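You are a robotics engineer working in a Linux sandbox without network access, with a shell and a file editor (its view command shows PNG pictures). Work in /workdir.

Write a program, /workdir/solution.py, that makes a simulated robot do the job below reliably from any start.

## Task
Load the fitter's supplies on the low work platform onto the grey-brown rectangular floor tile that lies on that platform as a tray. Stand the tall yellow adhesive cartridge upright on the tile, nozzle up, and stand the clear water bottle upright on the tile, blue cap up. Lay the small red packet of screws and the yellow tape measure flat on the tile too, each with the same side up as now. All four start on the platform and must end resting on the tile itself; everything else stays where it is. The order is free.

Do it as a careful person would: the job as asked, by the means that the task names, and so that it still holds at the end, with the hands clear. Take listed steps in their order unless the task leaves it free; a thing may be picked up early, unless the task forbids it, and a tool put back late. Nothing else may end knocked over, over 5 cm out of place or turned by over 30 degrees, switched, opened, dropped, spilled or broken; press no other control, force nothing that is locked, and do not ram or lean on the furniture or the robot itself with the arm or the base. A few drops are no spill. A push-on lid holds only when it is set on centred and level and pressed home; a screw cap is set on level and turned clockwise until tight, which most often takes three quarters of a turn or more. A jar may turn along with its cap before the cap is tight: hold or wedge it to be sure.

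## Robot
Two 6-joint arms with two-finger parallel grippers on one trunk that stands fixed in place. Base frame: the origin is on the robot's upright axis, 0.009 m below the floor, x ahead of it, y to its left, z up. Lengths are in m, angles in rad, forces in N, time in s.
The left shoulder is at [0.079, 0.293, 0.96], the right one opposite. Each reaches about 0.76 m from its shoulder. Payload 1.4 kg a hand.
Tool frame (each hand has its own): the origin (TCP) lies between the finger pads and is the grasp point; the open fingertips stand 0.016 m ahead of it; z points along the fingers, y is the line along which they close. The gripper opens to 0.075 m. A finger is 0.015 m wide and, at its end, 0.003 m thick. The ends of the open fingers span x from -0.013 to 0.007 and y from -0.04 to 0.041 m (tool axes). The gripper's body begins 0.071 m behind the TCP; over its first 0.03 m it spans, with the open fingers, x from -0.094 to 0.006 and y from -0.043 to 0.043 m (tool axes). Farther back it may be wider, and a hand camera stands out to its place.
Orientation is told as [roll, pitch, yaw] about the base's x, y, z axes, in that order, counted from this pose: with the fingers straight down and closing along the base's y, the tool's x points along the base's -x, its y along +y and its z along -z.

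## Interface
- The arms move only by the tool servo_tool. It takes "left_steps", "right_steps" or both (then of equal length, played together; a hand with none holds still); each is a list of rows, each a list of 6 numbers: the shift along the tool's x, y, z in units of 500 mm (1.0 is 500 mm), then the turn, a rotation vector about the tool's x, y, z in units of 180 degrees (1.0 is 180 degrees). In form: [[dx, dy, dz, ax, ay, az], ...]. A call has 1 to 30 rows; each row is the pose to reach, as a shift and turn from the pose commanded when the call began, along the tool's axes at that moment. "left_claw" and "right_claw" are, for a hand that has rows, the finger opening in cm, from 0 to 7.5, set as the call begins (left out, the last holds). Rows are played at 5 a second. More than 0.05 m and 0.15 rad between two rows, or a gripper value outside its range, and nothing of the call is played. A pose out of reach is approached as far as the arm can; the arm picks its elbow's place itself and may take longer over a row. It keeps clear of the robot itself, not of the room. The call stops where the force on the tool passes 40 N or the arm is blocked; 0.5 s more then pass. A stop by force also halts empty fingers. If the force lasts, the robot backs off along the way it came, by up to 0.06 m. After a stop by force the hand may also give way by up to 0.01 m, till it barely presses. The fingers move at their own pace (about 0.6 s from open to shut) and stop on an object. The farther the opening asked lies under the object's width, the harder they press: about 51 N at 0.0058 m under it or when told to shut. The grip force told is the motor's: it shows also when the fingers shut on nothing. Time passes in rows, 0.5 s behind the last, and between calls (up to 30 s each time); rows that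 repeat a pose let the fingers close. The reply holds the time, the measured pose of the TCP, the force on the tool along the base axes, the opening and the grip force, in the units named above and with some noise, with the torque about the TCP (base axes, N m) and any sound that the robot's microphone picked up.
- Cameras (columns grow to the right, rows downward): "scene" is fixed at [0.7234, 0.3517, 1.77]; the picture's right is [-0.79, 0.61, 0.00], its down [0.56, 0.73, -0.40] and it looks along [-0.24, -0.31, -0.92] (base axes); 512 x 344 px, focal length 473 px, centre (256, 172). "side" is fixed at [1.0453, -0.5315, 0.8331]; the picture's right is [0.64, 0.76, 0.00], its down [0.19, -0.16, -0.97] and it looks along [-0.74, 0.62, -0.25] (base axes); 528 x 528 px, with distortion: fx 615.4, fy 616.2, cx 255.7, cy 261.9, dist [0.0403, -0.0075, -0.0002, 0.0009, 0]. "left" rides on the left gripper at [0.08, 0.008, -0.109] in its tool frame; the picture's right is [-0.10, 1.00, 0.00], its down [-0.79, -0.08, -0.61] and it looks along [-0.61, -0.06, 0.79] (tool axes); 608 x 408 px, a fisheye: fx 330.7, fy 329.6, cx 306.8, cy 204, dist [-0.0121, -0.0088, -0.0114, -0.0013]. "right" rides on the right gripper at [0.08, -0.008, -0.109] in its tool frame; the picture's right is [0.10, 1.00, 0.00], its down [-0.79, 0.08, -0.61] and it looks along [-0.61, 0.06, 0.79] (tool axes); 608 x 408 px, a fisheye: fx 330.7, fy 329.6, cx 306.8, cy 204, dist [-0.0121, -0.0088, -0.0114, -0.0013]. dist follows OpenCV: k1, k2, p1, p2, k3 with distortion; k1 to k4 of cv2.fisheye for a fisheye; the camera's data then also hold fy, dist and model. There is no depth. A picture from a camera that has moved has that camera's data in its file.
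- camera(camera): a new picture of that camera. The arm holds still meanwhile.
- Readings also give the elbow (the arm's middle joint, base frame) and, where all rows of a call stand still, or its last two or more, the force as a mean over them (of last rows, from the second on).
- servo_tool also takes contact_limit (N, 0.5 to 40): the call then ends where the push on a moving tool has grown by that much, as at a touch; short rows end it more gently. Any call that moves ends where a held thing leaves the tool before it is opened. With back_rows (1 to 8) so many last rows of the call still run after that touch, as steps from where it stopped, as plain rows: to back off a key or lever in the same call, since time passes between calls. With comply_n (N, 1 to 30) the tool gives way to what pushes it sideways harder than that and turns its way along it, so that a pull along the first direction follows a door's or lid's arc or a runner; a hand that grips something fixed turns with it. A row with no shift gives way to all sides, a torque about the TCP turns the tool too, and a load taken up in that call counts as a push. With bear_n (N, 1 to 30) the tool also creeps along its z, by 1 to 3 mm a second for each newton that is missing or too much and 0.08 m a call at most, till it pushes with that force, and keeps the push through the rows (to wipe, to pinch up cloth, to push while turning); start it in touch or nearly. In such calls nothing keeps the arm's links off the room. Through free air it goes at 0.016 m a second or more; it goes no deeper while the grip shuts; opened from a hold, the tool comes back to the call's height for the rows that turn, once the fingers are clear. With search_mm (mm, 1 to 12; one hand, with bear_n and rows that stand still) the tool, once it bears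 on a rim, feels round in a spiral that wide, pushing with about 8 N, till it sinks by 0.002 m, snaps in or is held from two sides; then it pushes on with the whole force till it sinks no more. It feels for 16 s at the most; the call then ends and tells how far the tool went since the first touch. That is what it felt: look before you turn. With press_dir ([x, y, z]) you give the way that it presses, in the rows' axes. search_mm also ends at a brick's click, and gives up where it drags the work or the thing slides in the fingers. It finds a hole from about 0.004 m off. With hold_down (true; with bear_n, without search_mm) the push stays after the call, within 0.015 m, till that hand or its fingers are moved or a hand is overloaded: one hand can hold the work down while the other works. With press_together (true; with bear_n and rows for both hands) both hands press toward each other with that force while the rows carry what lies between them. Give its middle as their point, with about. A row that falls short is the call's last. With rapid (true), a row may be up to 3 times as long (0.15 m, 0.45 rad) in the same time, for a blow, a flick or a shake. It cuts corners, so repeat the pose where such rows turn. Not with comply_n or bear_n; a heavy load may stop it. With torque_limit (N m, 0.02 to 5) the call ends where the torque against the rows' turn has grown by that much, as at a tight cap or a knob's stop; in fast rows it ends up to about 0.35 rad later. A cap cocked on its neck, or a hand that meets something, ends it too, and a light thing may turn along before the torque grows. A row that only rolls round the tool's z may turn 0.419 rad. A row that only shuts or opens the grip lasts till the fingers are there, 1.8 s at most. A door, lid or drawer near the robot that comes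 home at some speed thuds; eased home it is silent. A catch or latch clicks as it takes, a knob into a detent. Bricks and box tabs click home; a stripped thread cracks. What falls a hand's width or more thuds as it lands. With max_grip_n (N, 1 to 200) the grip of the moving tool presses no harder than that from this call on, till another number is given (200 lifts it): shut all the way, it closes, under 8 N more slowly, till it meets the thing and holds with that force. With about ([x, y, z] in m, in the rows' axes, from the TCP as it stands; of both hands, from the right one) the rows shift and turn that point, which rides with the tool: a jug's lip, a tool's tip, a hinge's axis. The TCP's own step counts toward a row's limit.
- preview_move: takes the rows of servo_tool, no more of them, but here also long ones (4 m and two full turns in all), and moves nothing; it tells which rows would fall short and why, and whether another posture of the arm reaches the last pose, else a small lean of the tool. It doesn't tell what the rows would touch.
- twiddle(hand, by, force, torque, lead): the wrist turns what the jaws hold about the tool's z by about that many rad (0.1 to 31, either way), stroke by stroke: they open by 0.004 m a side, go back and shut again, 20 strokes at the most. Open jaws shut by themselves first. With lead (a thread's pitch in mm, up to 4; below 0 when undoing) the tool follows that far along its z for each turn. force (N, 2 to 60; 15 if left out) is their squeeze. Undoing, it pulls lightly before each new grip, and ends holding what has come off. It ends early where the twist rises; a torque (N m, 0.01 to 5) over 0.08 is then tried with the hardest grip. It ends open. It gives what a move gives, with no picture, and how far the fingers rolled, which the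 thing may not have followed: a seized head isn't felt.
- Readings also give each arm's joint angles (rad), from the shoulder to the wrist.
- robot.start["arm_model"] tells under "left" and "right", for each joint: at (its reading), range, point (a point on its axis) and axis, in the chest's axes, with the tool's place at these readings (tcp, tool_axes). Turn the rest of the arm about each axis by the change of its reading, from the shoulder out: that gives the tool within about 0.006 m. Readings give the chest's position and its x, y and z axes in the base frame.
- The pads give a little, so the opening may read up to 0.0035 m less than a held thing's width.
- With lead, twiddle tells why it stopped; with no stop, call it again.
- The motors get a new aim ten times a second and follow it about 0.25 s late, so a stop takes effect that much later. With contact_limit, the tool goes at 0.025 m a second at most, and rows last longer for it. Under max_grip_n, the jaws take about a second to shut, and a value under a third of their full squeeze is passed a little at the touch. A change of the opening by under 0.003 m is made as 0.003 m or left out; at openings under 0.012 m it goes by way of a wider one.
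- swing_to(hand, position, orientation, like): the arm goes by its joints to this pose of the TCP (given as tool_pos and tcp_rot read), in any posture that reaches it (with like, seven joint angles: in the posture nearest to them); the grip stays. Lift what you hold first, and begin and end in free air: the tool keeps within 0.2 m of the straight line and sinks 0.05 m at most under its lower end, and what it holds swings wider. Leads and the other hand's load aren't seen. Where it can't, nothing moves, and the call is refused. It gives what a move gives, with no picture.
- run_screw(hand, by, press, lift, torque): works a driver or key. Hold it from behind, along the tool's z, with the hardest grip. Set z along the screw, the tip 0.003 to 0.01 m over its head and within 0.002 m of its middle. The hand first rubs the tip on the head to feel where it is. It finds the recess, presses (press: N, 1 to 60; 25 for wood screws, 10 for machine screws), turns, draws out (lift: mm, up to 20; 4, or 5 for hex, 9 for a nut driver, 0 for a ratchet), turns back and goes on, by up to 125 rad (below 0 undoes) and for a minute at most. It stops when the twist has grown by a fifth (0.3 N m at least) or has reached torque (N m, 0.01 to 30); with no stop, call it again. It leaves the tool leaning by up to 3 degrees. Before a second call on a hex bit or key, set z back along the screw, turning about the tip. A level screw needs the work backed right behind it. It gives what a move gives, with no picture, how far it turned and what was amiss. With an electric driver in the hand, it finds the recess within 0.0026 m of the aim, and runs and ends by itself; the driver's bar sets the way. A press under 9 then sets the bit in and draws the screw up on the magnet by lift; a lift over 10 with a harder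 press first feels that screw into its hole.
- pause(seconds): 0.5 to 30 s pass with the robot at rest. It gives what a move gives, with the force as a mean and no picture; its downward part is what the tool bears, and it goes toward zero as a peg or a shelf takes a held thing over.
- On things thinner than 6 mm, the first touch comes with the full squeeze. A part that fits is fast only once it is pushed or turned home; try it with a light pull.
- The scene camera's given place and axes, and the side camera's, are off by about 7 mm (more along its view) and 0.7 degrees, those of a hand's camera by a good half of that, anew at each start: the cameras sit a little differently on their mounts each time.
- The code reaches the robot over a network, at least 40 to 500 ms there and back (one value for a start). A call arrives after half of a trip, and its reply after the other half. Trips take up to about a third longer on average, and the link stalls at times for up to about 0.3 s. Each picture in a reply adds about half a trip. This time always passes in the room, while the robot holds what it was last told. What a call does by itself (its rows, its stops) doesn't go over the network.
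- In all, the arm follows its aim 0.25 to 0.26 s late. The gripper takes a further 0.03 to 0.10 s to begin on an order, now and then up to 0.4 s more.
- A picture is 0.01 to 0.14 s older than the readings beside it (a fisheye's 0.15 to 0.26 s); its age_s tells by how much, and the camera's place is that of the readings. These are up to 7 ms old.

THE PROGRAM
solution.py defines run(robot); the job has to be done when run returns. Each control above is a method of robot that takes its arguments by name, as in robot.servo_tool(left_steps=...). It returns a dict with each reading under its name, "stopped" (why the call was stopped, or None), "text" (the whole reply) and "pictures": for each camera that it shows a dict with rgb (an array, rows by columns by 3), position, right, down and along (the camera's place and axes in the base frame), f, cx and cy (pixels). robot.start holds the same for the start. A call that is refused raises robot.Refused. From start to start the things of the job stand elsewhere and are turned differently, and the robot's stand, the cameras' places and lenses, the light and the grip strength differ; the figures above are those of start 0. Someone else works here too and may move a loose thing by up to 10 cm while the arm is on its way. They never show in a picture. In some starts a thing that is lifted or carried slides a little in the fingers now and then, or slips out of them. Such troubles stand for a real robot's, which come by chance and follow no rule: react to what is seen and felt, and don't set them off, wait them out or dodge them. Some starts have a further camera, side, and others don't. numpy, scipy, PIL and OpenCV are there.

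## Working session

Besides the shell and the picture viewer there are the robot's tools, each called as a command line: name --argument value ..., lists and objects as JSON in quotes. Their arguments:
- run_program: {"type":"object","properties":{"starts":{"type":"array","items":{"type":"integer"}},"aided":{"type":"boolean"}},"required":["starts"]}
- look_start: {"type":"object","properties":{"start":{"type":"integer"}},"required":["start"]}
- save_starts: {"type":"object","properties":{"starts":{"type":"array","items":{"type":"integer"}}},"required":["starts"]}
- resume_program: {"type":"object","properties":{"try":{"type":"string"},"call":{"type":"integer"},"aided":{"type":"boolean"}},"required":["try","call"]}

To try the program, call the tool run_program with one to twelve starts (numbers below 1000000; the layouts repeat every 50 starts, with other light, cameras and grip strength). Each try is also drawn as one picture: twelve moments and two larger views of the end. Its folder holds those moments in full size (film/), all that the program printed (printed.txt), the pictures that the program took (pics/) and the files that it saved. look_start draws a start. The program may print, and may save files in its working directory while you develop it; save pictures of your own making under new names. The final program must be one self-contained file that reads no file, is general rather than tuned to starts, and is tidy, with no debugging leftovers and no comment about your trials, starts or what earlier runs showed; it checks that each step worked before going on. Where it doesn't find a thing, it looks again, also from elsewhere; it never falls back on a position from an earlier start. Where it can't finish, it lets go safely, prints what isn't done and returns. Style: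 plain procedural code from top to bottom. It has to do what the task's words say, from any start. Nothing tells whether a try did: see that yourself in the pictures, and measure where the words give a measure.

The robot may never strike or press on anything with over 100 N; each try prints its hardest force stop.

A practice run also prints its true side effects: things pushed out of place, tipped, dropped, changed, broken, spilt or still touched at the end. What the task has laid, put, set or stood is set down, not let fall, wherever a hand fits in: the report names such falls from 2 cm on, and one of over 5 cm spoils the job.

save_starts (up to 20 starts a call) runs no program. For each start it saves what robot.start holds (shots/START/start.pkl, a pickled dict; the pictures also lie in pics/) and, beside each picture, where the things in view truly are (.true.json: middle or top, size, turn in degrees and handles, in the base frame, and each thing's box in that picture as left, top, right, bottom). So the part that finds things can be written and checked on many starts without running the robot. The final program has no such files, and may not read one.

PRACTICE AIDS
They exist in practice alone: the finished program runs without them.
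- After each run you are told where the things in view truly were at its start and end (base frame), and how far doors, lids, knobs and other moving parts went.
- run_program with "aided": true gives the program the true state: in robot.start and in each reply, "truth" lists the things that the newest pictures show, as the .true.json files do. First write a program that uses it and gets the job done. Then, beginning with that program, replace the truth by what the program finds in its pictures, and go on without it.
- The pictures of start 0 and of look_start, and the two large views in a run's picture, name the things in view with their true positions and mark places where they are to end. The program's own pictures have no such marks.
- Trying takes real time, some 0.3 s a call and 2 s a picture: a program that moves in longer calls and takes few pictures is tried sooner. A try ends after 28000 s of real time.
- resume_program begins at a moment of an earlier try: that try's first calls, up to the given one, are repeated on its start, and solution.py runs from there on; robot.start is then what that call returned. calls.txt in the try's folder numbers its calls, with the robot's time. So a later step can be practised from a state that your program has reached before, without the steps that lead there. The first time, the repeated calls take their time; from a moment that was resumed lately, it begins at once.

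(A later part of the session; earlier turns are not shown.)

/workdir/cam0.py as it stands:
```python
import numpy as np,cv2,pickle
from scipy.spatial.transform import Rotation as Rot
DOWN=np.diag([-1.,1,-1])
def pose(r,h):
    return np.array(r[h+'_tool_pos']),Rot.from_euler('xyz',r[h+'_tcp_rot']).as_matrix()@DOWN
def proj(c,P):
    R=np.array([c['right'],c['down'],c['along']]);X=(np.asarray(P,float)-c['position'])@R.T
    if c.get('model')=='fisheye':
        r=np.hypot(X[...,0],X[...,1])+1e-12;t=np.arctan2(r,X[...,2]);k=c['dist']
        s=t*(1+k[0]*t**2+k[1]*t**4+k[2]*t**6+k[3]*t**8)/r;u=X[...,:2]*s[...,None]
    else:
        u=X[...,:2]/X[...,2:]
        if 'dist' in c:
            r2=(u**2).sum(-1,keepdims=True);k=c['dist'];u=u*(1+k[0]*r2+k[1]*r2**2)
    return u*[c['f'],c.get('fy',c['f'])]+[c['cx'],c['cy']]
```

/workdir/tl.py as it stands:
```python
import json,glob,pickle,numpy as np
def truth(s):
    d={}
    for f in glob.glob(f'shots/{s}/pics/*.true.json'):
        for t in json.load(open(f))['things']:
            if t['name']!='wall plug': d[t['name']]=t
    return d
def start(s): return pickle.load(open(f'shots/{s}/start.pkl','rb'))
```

View /workdir/v/a.png

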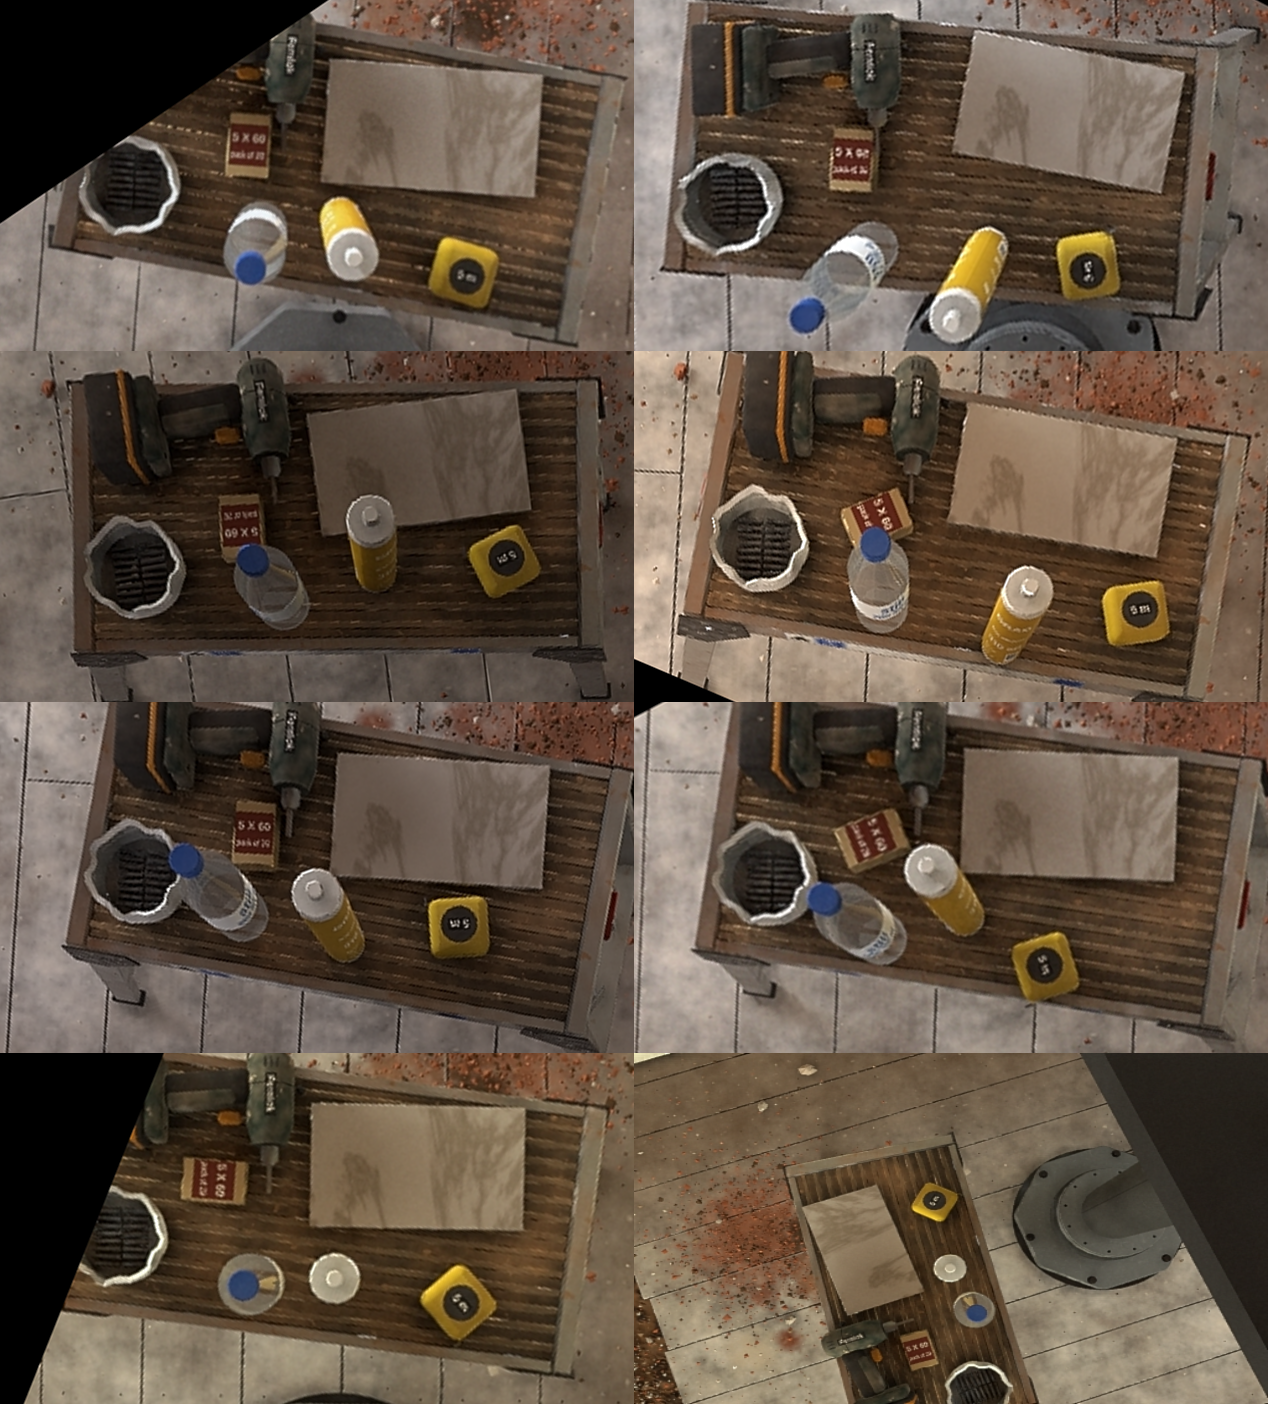

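View /workdir/v/b.png

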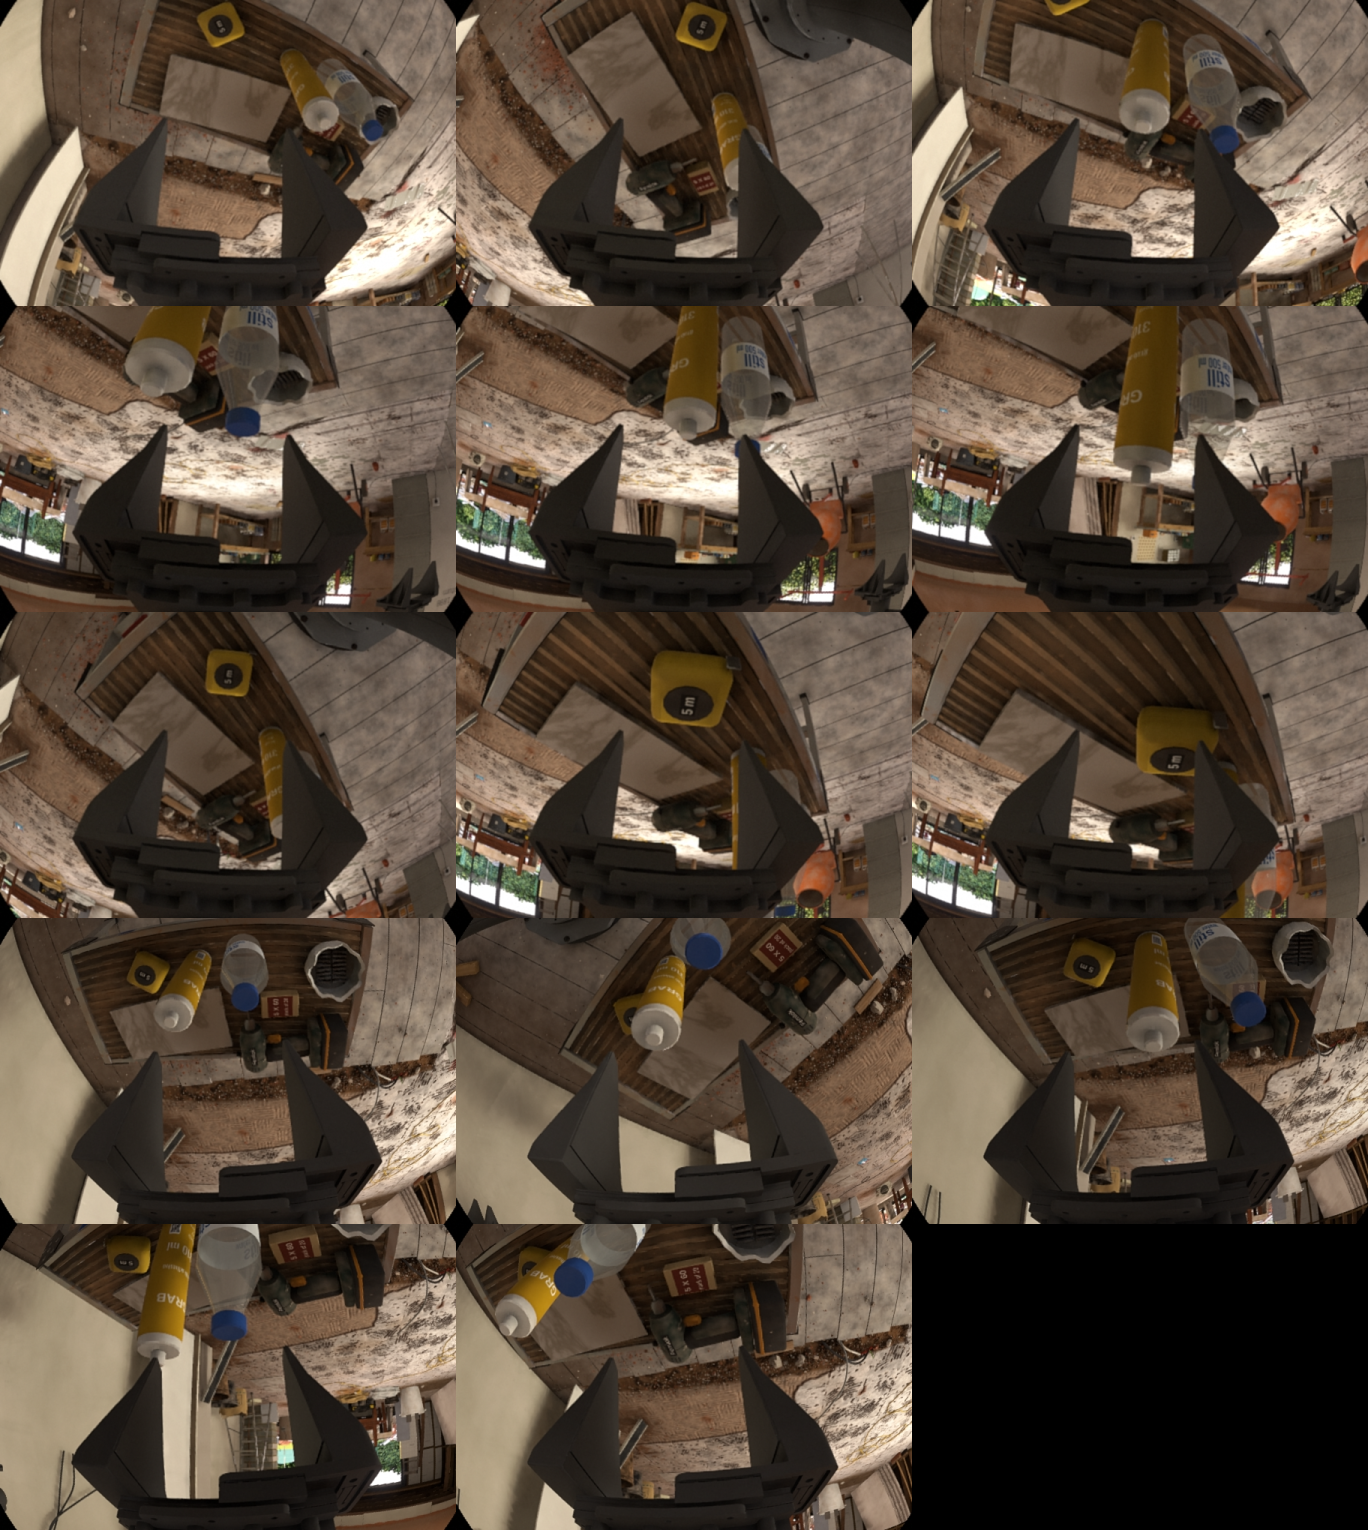

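```bash
cd /workdir; cat > fing.py <<'E'
from cam0 import *
from tl import *
from scipy.optimize import least_squares
np.set_printoptions(precision=4,suppress=True,linewidth=160)
V=[]
for s in range(20):
    st=start(s)
    for h in ('left','right'):
        c=dict(st['pictures'][h]);p,R=pose(st,h)
        c['position']=R.T@(np.array(c['position'])-p)
        for k in('right','down','along'):c[k]=R.T@np.array(c[k])
        c['rgbf']=cv2.GaussianBlur(c['rgb'].astype(np.float32),(0,0),0.8)
        V.append(c)
print(np.std([c['position'] for c in V[::2]],0),V[0]['position'],V[1]['position'],set(c['f'] for c in V))
def ray(c,u):
    K=np.array([[c['f'],0,c['cx']],[0,c['fy'],c['cy']],[0,0,1]])
    x=cv2.fisheye.undistortPoints(np.array([[u]],float),K,np.array(c['dist']))[0,0]
    return c['right']*x[0]+c['down']*x[1]+c['along']
ims=[]
for c in (V[8],V[19]):
    im=(255*np.clip(c['rgb']/160,0,1)**0.7).astype(np.uint8)
    im=cv2.resize(im,None,fx=2.5,fy=2.5,interpolation=cv2.INTER_CUBIC)
    for sg in(1,-1):
        for P in [(0,.0375,0.016),(0,.0375,0),(0.006,0.0375,-0.055),(0.006,0.062,-0.055),(-0.045,0.0375,-0.03),(-0.088,0.0375,-0.055),(0.006,0.043,-0.071)]:
            u=(proj(c,np.array(P)*[1,sg,1]))*2.5
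            cv2.circle(im,tuple(u.astype(int)),3,(0,255,0),-1)
    ims.append(im[350:950,150:1400])
cv2.imwrite('v/a.png',np.vstack(ims)[:,:,::-1])
E
python3 fing.py
python3 -c "
from cam0 import *
from tl import *
# log-chroma histograms of the platform area
ims=[]
for cam in ('scene','left'):
  for s in (0,4,8,10,11,16):
    c=start(s)['pictures'][cam];a=cv2.GaussianBlur(c['rgb'].astype(np.float32),(0,0),0.8)+3
    if cam=='left':a=a[:200]
    u=a[...,1]/a[...,0];v=a[...,2]/a[...,1]
    H=np.histogram2d(v.ravel(),u.ravel(),bins=120,range=[[0,1.5],[0,1.5]])[0]
    im=cv2.resize(cv2.applyColorMap(np.clip(np.log1p(H)*45,0,255).astype(np.uint8),cv2.COLORMAP_INFERNO),(240,240),interpolation=0)
    im[::40,::2]=160;im[::2,::40]=160
    ims.append(im)
cv2.imwrite('v/b.png',np.vstack([np.hstack(ims[:6]),np.hstack(ims[6:])]))
"
```

```text
[0.0002 0.0002 0.0001] [ 0.0789  0.0074 -0.1096] [ 0.0805 -0.0084 -0.1095] {330.7}
```

View /workdir/v/a.png

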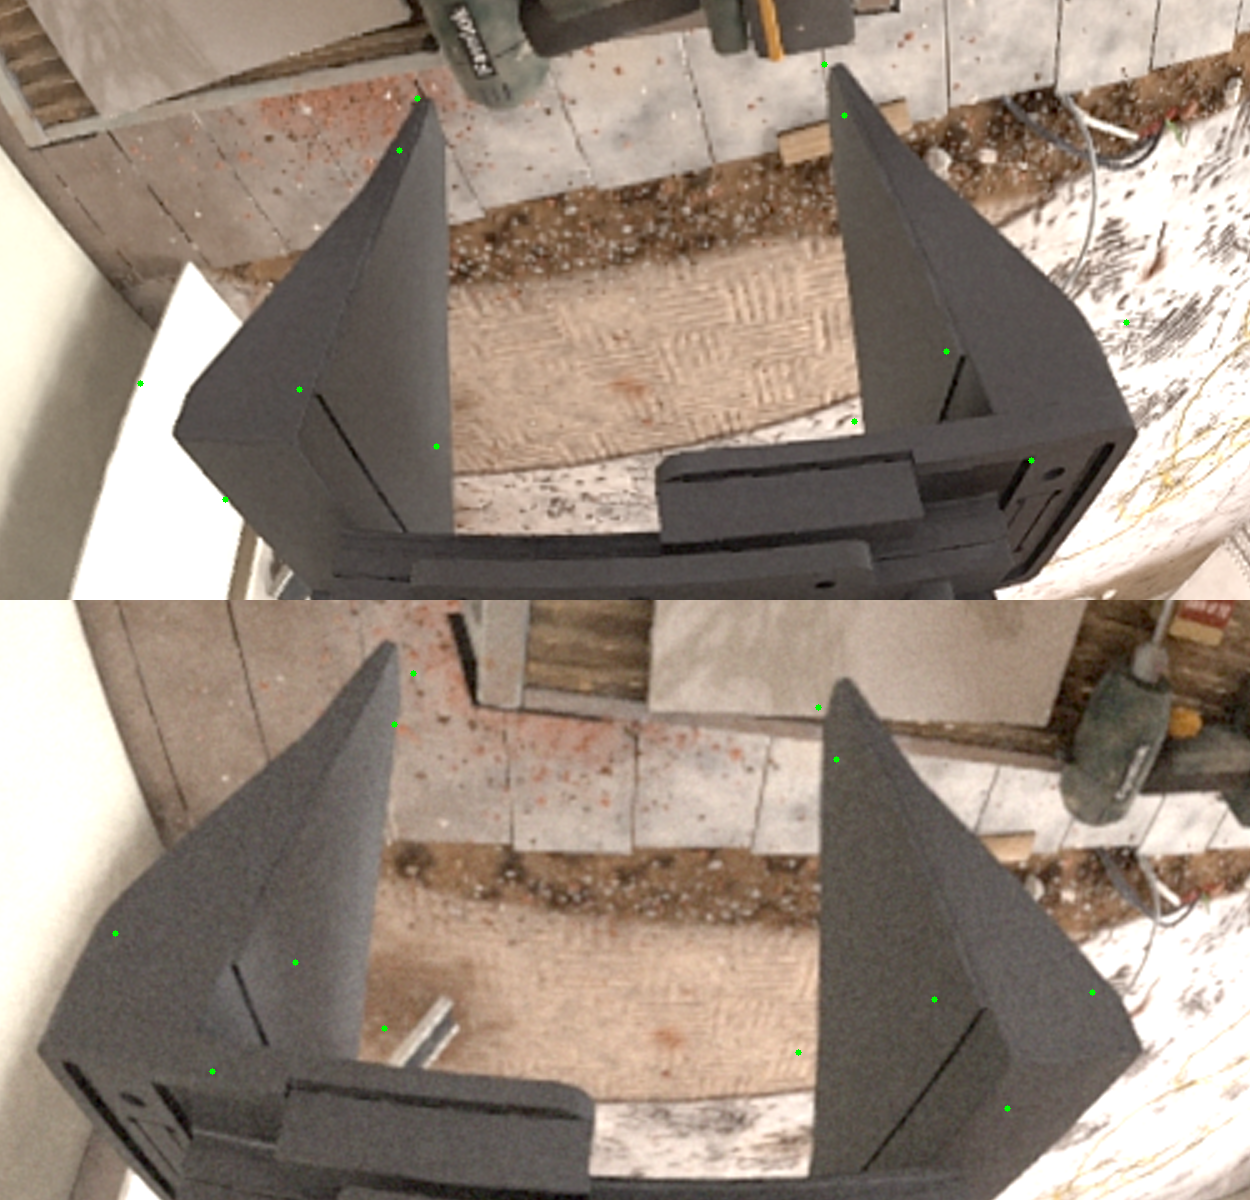

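View /workdir/v/b.png

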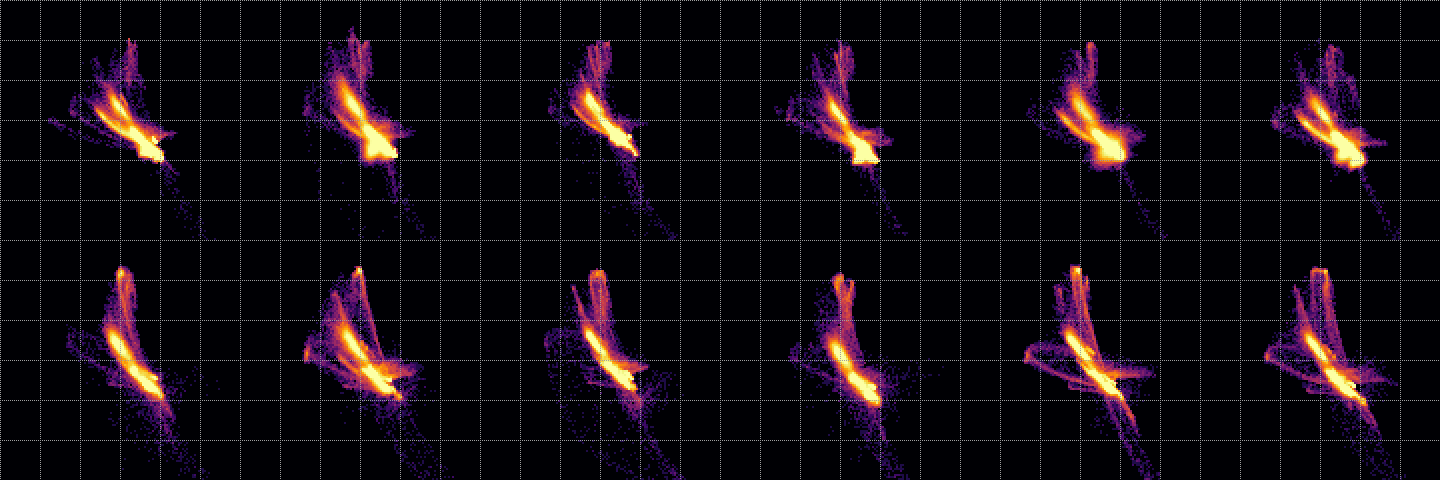

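```bash
cd /workdir; sed -i '/^ims=\[\]/,$d' fing.py; cat >> fing.py <<'E'
c=V[8]
def bp(u,ax,val):
    d=ray(c,(np.array(u)+[150-9,350])/2.5);return c['position']+d*(val-c['position'][ax])/d[ax]
inner=[bp(u,1,0.0375) for u in [(858,390),(845,280),(833,160),(828,90)]]
outer=[bp(u,0,0.004) for u in [(832,66),(845,65),(885,125),(925,175),(1000,243),(1075,308),(1105,360),(1133,424)]]
M0=np.array(inner+outer);print(M0)
def model(a):
    M=M0.copy();M[:4,0]+=a[:4];M[4,2]+=a[4];M[5,2]+=a[4];M[5:,1]+=a[5:12];return M
def pts(M):
    f=np.array([.17,.5,.83])[None,:,None]
    P=(M[:-1,None]*(1-f)+M[1:,None]*f).reshape(-1,3);T=np.repeat(np.diff(M,axis=0),3,0)
    return np.vstack([P,P*[1,-1,1]]),np.vstack([T,-T*[1,-1,1]])
def cam(c,e):
    d=dict(c);R=Rot.from_rotvec(e[3:]).as_matrix();d['position']=c['position']+e[:3]
    for k in('right','down','along'):d[k]=R@c[k]
    return d
a=np.zeros(12);E=np.zeros((40,6))
for w in (22,12,6,4,3,3,3):
    P,T=pts(model(a));obs=[]
    for i,c in enumerate(V):
        d=cam(c,E[i]);u=proj(d,P);t=proj(d,P+T*0.01)-u;t/=np.linalg.norm(t,axis=1)[:,None];n=t[:,::-1]*[1,-1]
        o=np.arange(-w,w+.1,0.25);S=(u[:,None]+o[None,:,None]*n[:,None]).astype(np.float32)
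        F=np.log(c['rgbf'][...,0]+20);g=np.gradient(cv2.remap(F,S[...,0],S[...,1],cv2.INTER_CUBIC),axis=1)
        k=g.argmax(1);m=u+o[k,None]*n;ok=g.max(1)>0.02;obs.append((m,n,ok))
        E[i]=least_squares(lambda e:np.r_[((proj(cam(c,e),P)-m)*n).sum(1)[ok]/(w/3),e[:3]/0.003,e[3:]/0.005],E[i],loss='cauchy',x_scale=0.001).x
    f=lambda a:np.concatenate([((proj(cam(c,e-E.mean(0)),pts(model(a))[0])-m)*n).sum(1)[ok] for c,e,(m,n,ok) in zip(V,E,obs)]+[a/0.003])
    r=least_squares(f,a,loss='cauchy',x_scale=0.001);a=r.x
    print(w,np.median(abs(r.fun)),E.mean(0)*1000,E.std(0)*1000)
print(repr(model(a)))
print([round(float(np.median(abs(((proj(cam(c,e),P)-m)*n).sum(1)[ok]))),2) for c,e,(m,n,ok) in zip(V,E,obs)])
print(E[::2].mean(0)*1000,E[1::2].mean(0)*1000,abs(E).max(0)*1000)
E
python3 fing.py
```

```text
[0.0002 0.0002 0.0001] [ 0.0789  0.0074 -0.1096] [ 0.0805 -0.0084 -0.1095] {330.7}
[[-0.0438  0.0375 -0.0238]
 [-0.0338  0.0375 -0.0054]
 [-0.0188  0.0375  0.012 ]
 [-0.0078  0.0375  0.0196]
 [ 0.004   0.0356  0.0093]
 [ 0.004   0.038   0.0094]
 [ 0.004   0.0404 -0.0088]
 [ 0.004   0.0433 -0.0215]
 [ 0.004   0.0497 -0.0367]
 [ 0.004   0.056  -0.0496]
 [ 0.004   0.0568 -0.0582]
 [ 0.004   0.0568 -0.0678]]
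22 2.89206418126453 [-6.2887  1.081   2.1853 -0.1859  0.1138 -0.2033] [3.0499 1.9315 2.9907 1.2399 0.4236 0.7073]
12 2.9162664925425474 [-1.5632  1.137   2.0579 -0.5129 -0.063   0.2993] [3.1437 2.3605 3.0728 8.3716 0.759  0.7083]
6 2.2772299626370134 [ 0.4466  1.2912  2.7064 -0.1257 -4.0824  0.5225] [ 3.4106  2.5417  3.7256 10.6505 10.4002  2.8836]
4 2.0637546307810823 [  1.1254   1.4022   3.6256   0.9031 -11.3378   0.1539] [ 3.8447  2.4374  4.1311 10.2881 17.4685  3.472 ]
3 1.9387585186714262 [-0.2163  1.4469  3.8279  1.2786 -2.9746  0.558 ] [ 3.5647  2.5671  4.1469 10.5848 14.7738  3.0758]
3 1.885456949423919 [-1.2337  1.454   4.1775  1.0719  5.1357  1.3332] [ 3.4839  2.7612  3.8486 11.4018 13.6227  4.8099]
3 1.930328402460518 [-2.2145  1.3838  3.1878  0.2145 16.1601  0.9551] [ 3.5744  2.9739  3.8851 12.2159 14.9566  8.4539]
array([[-0.0398,  0.0375, -0.0238],
       [-0.0291,  0.0375, -0.0054],
       [-0.0158,  0.0375,  0.012 ],
       [-0.0084,  0.0375,  0.0196],
       [ 0.004 ,  0.0356,  0.0088],
       [ 0.004 ,  0.0435,  0.0089],
       [ 0.004 ,  0.047 , -0.0088],
       [ 0.004 ,  0.052 , -0.0215],
       [ 0.004 ,  0.0585, -0.0367],
       [ 0.004 ,  0.0631, -0.0496],
       [ 0.004 ,  0.0611, -0.0582],
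       [ 0.004 ,  0.0612, -0.0678]])
[0.44, 0.52, 0.55, 0.66, 0.55, 0.65, 0.66, 0.58, 0.65, 0.77, 0.55, 0.81, 1.04, 0.82, 0.82, 0.85, 0.59, 0.74, 0.75, 0.68, 0.81, 0.64, 0.71, 0.77, 0.49, 0.83, 0.64, 0.81, 0.62, 0.5, 0.42, 0.81, 0.7, 0.82, 0.52, 0.61, 0.77, 0.62, 0.64, 0.51]
[-1.2185  2.228   3.1212  1.5075 19.1162  3.7156] [-3.2105  0.5397  3.2544 -1.0784 13.204  -1.8055] [ 7.8076 11.2986 14.6697 46.2847 52.165  41.3009]
```

```bash
cd /workdir; sed -i '/^a=np.zeros(12)/,$d' fing.py; cat >> fing.py <<'E'
M0[4:,1]+=0.002
def model(a):
    M=M0.copy();M[:4,0]+=a[:4];M[4,2]+=a[4];M[5,2]+=a[4];M[5:,1]+=a[5:12];M[4,1]=0.0375;M[4:,0]+=a[12];M[6:,2]+=a[13:19];M[3,2]+=a[19];return M
def jac(f,x):
    r=f(x);return r,np.array([(f(x+1e-6*d)-r)/1e-6 for d in np.eye(len(x))]).T
N=20;a=np.zeros(N);E=np.zeros((40,6));sig=np.r_[[.0025]*3,[.004]*3]
for w in (22,16,12,8,6,4,3,3,3,3,3,3):
  P,T=pts(model(a));obs=[]
  for i,c in enumerate(V):
        d=cam(c,E[i]);u=proj(d,P);t=proj(d,P+T*0.01)-u;t/=np.linalg.norm(t,axis=1)[:,None];n=t[:,::-1]*[1,-1]
        o=np.arange(-w,w+.1,0.25);S=(u[:,None]+o[None,:,None]*n[:,None]).astype(np.float32)
        F=np.log(c['rgbf'][...,0]+60);g=np.gradient(cv2.remap(F,S[...,0],S[...,1],cv2.INTER_CUBIC),axis=1)
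        k=g.argmax(1);m=u+o[k,None]*n;ok=g.max(1)>0.012;obs.append((m,n,ok))
  for it in range(3):
    x=np.r_[a,E.ravel()];S_=np.r_[[.005]*N,np.tile(sig,40)];H=np.diag(1/S_**2);b=-x/S_**2;rs=[]
    for i,(c,(m,n,ok)) in enumerate(zip(V,obs)):
        r,J=jac(lambda z:((proj(cam(c,z[N:]),pts(model(z[:N]))[0])-m)*n).sum(1)[ok],np.r_[a,E[i]])
        W=1/(1+(r/(w/3))**2)/(w/2)**2;ix=np.r_[:N,N+6*i:N+6*i+6];H[np.ix_(ix,ix)]+=J.T@(J*W[:,None]);b[ix]-=J.T@(W*r);rs.append(np.median(abs(r)))
    x=x+np.linalg.solve(H,b);a=x[:N];E=x[N:].reshape(-1,6)
print(w,np.median(rs),max(rs),E.mean(0)*1000,E.std(0)*1000)
print(repr(model(a)))
print(E[::2].mean(0)*1000,E[1::2].mean(0)*1000,abs(E).max(0)*1000)
E
python3 fing.py | tail -14
```

```text
3 0.4184418280659268 0.7878192359365865 [-0.2314  1.2234  0.0984 -0.7338  0.1761 -0.1121] [3.2474 2.2813 3.1991 1.8422 1.1339 1.1889]
array([[-0.0344,  0.0375, -0.0238],
       [-0.0229,  0.0375, -0.0054],
       [-0.0092,  0.0375,  0.012 ],
       [-0.0027,  0.0375,  0.0158],
       [ 0.006 ,  0.0375,  0.0131],
       [ 0.006 ,  0.0396,  0.0132],
       [ 0.006 ,  0.0443, -0.0131],
       [ 0.006 ,  0.0477, -0.0216],
       [ 0.006 ,  0.0537, -0.0356],
       [ 0.006 ,  0.0592, -0.0491],
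       [ 0.006 ,  0.0604, -0.0539],
       [ 0.006 ,  0.06  , -0.0678]])
[ 0.8836  1.3931  0.6047  0.1895  0.3941 -0.114 ] [-1.3464  1.0537 -0.4079 -1.6571 -0.0419 -0.1103] [6.9621 5.9834 6.7456 5.0675 3.4796 2.2742]
```

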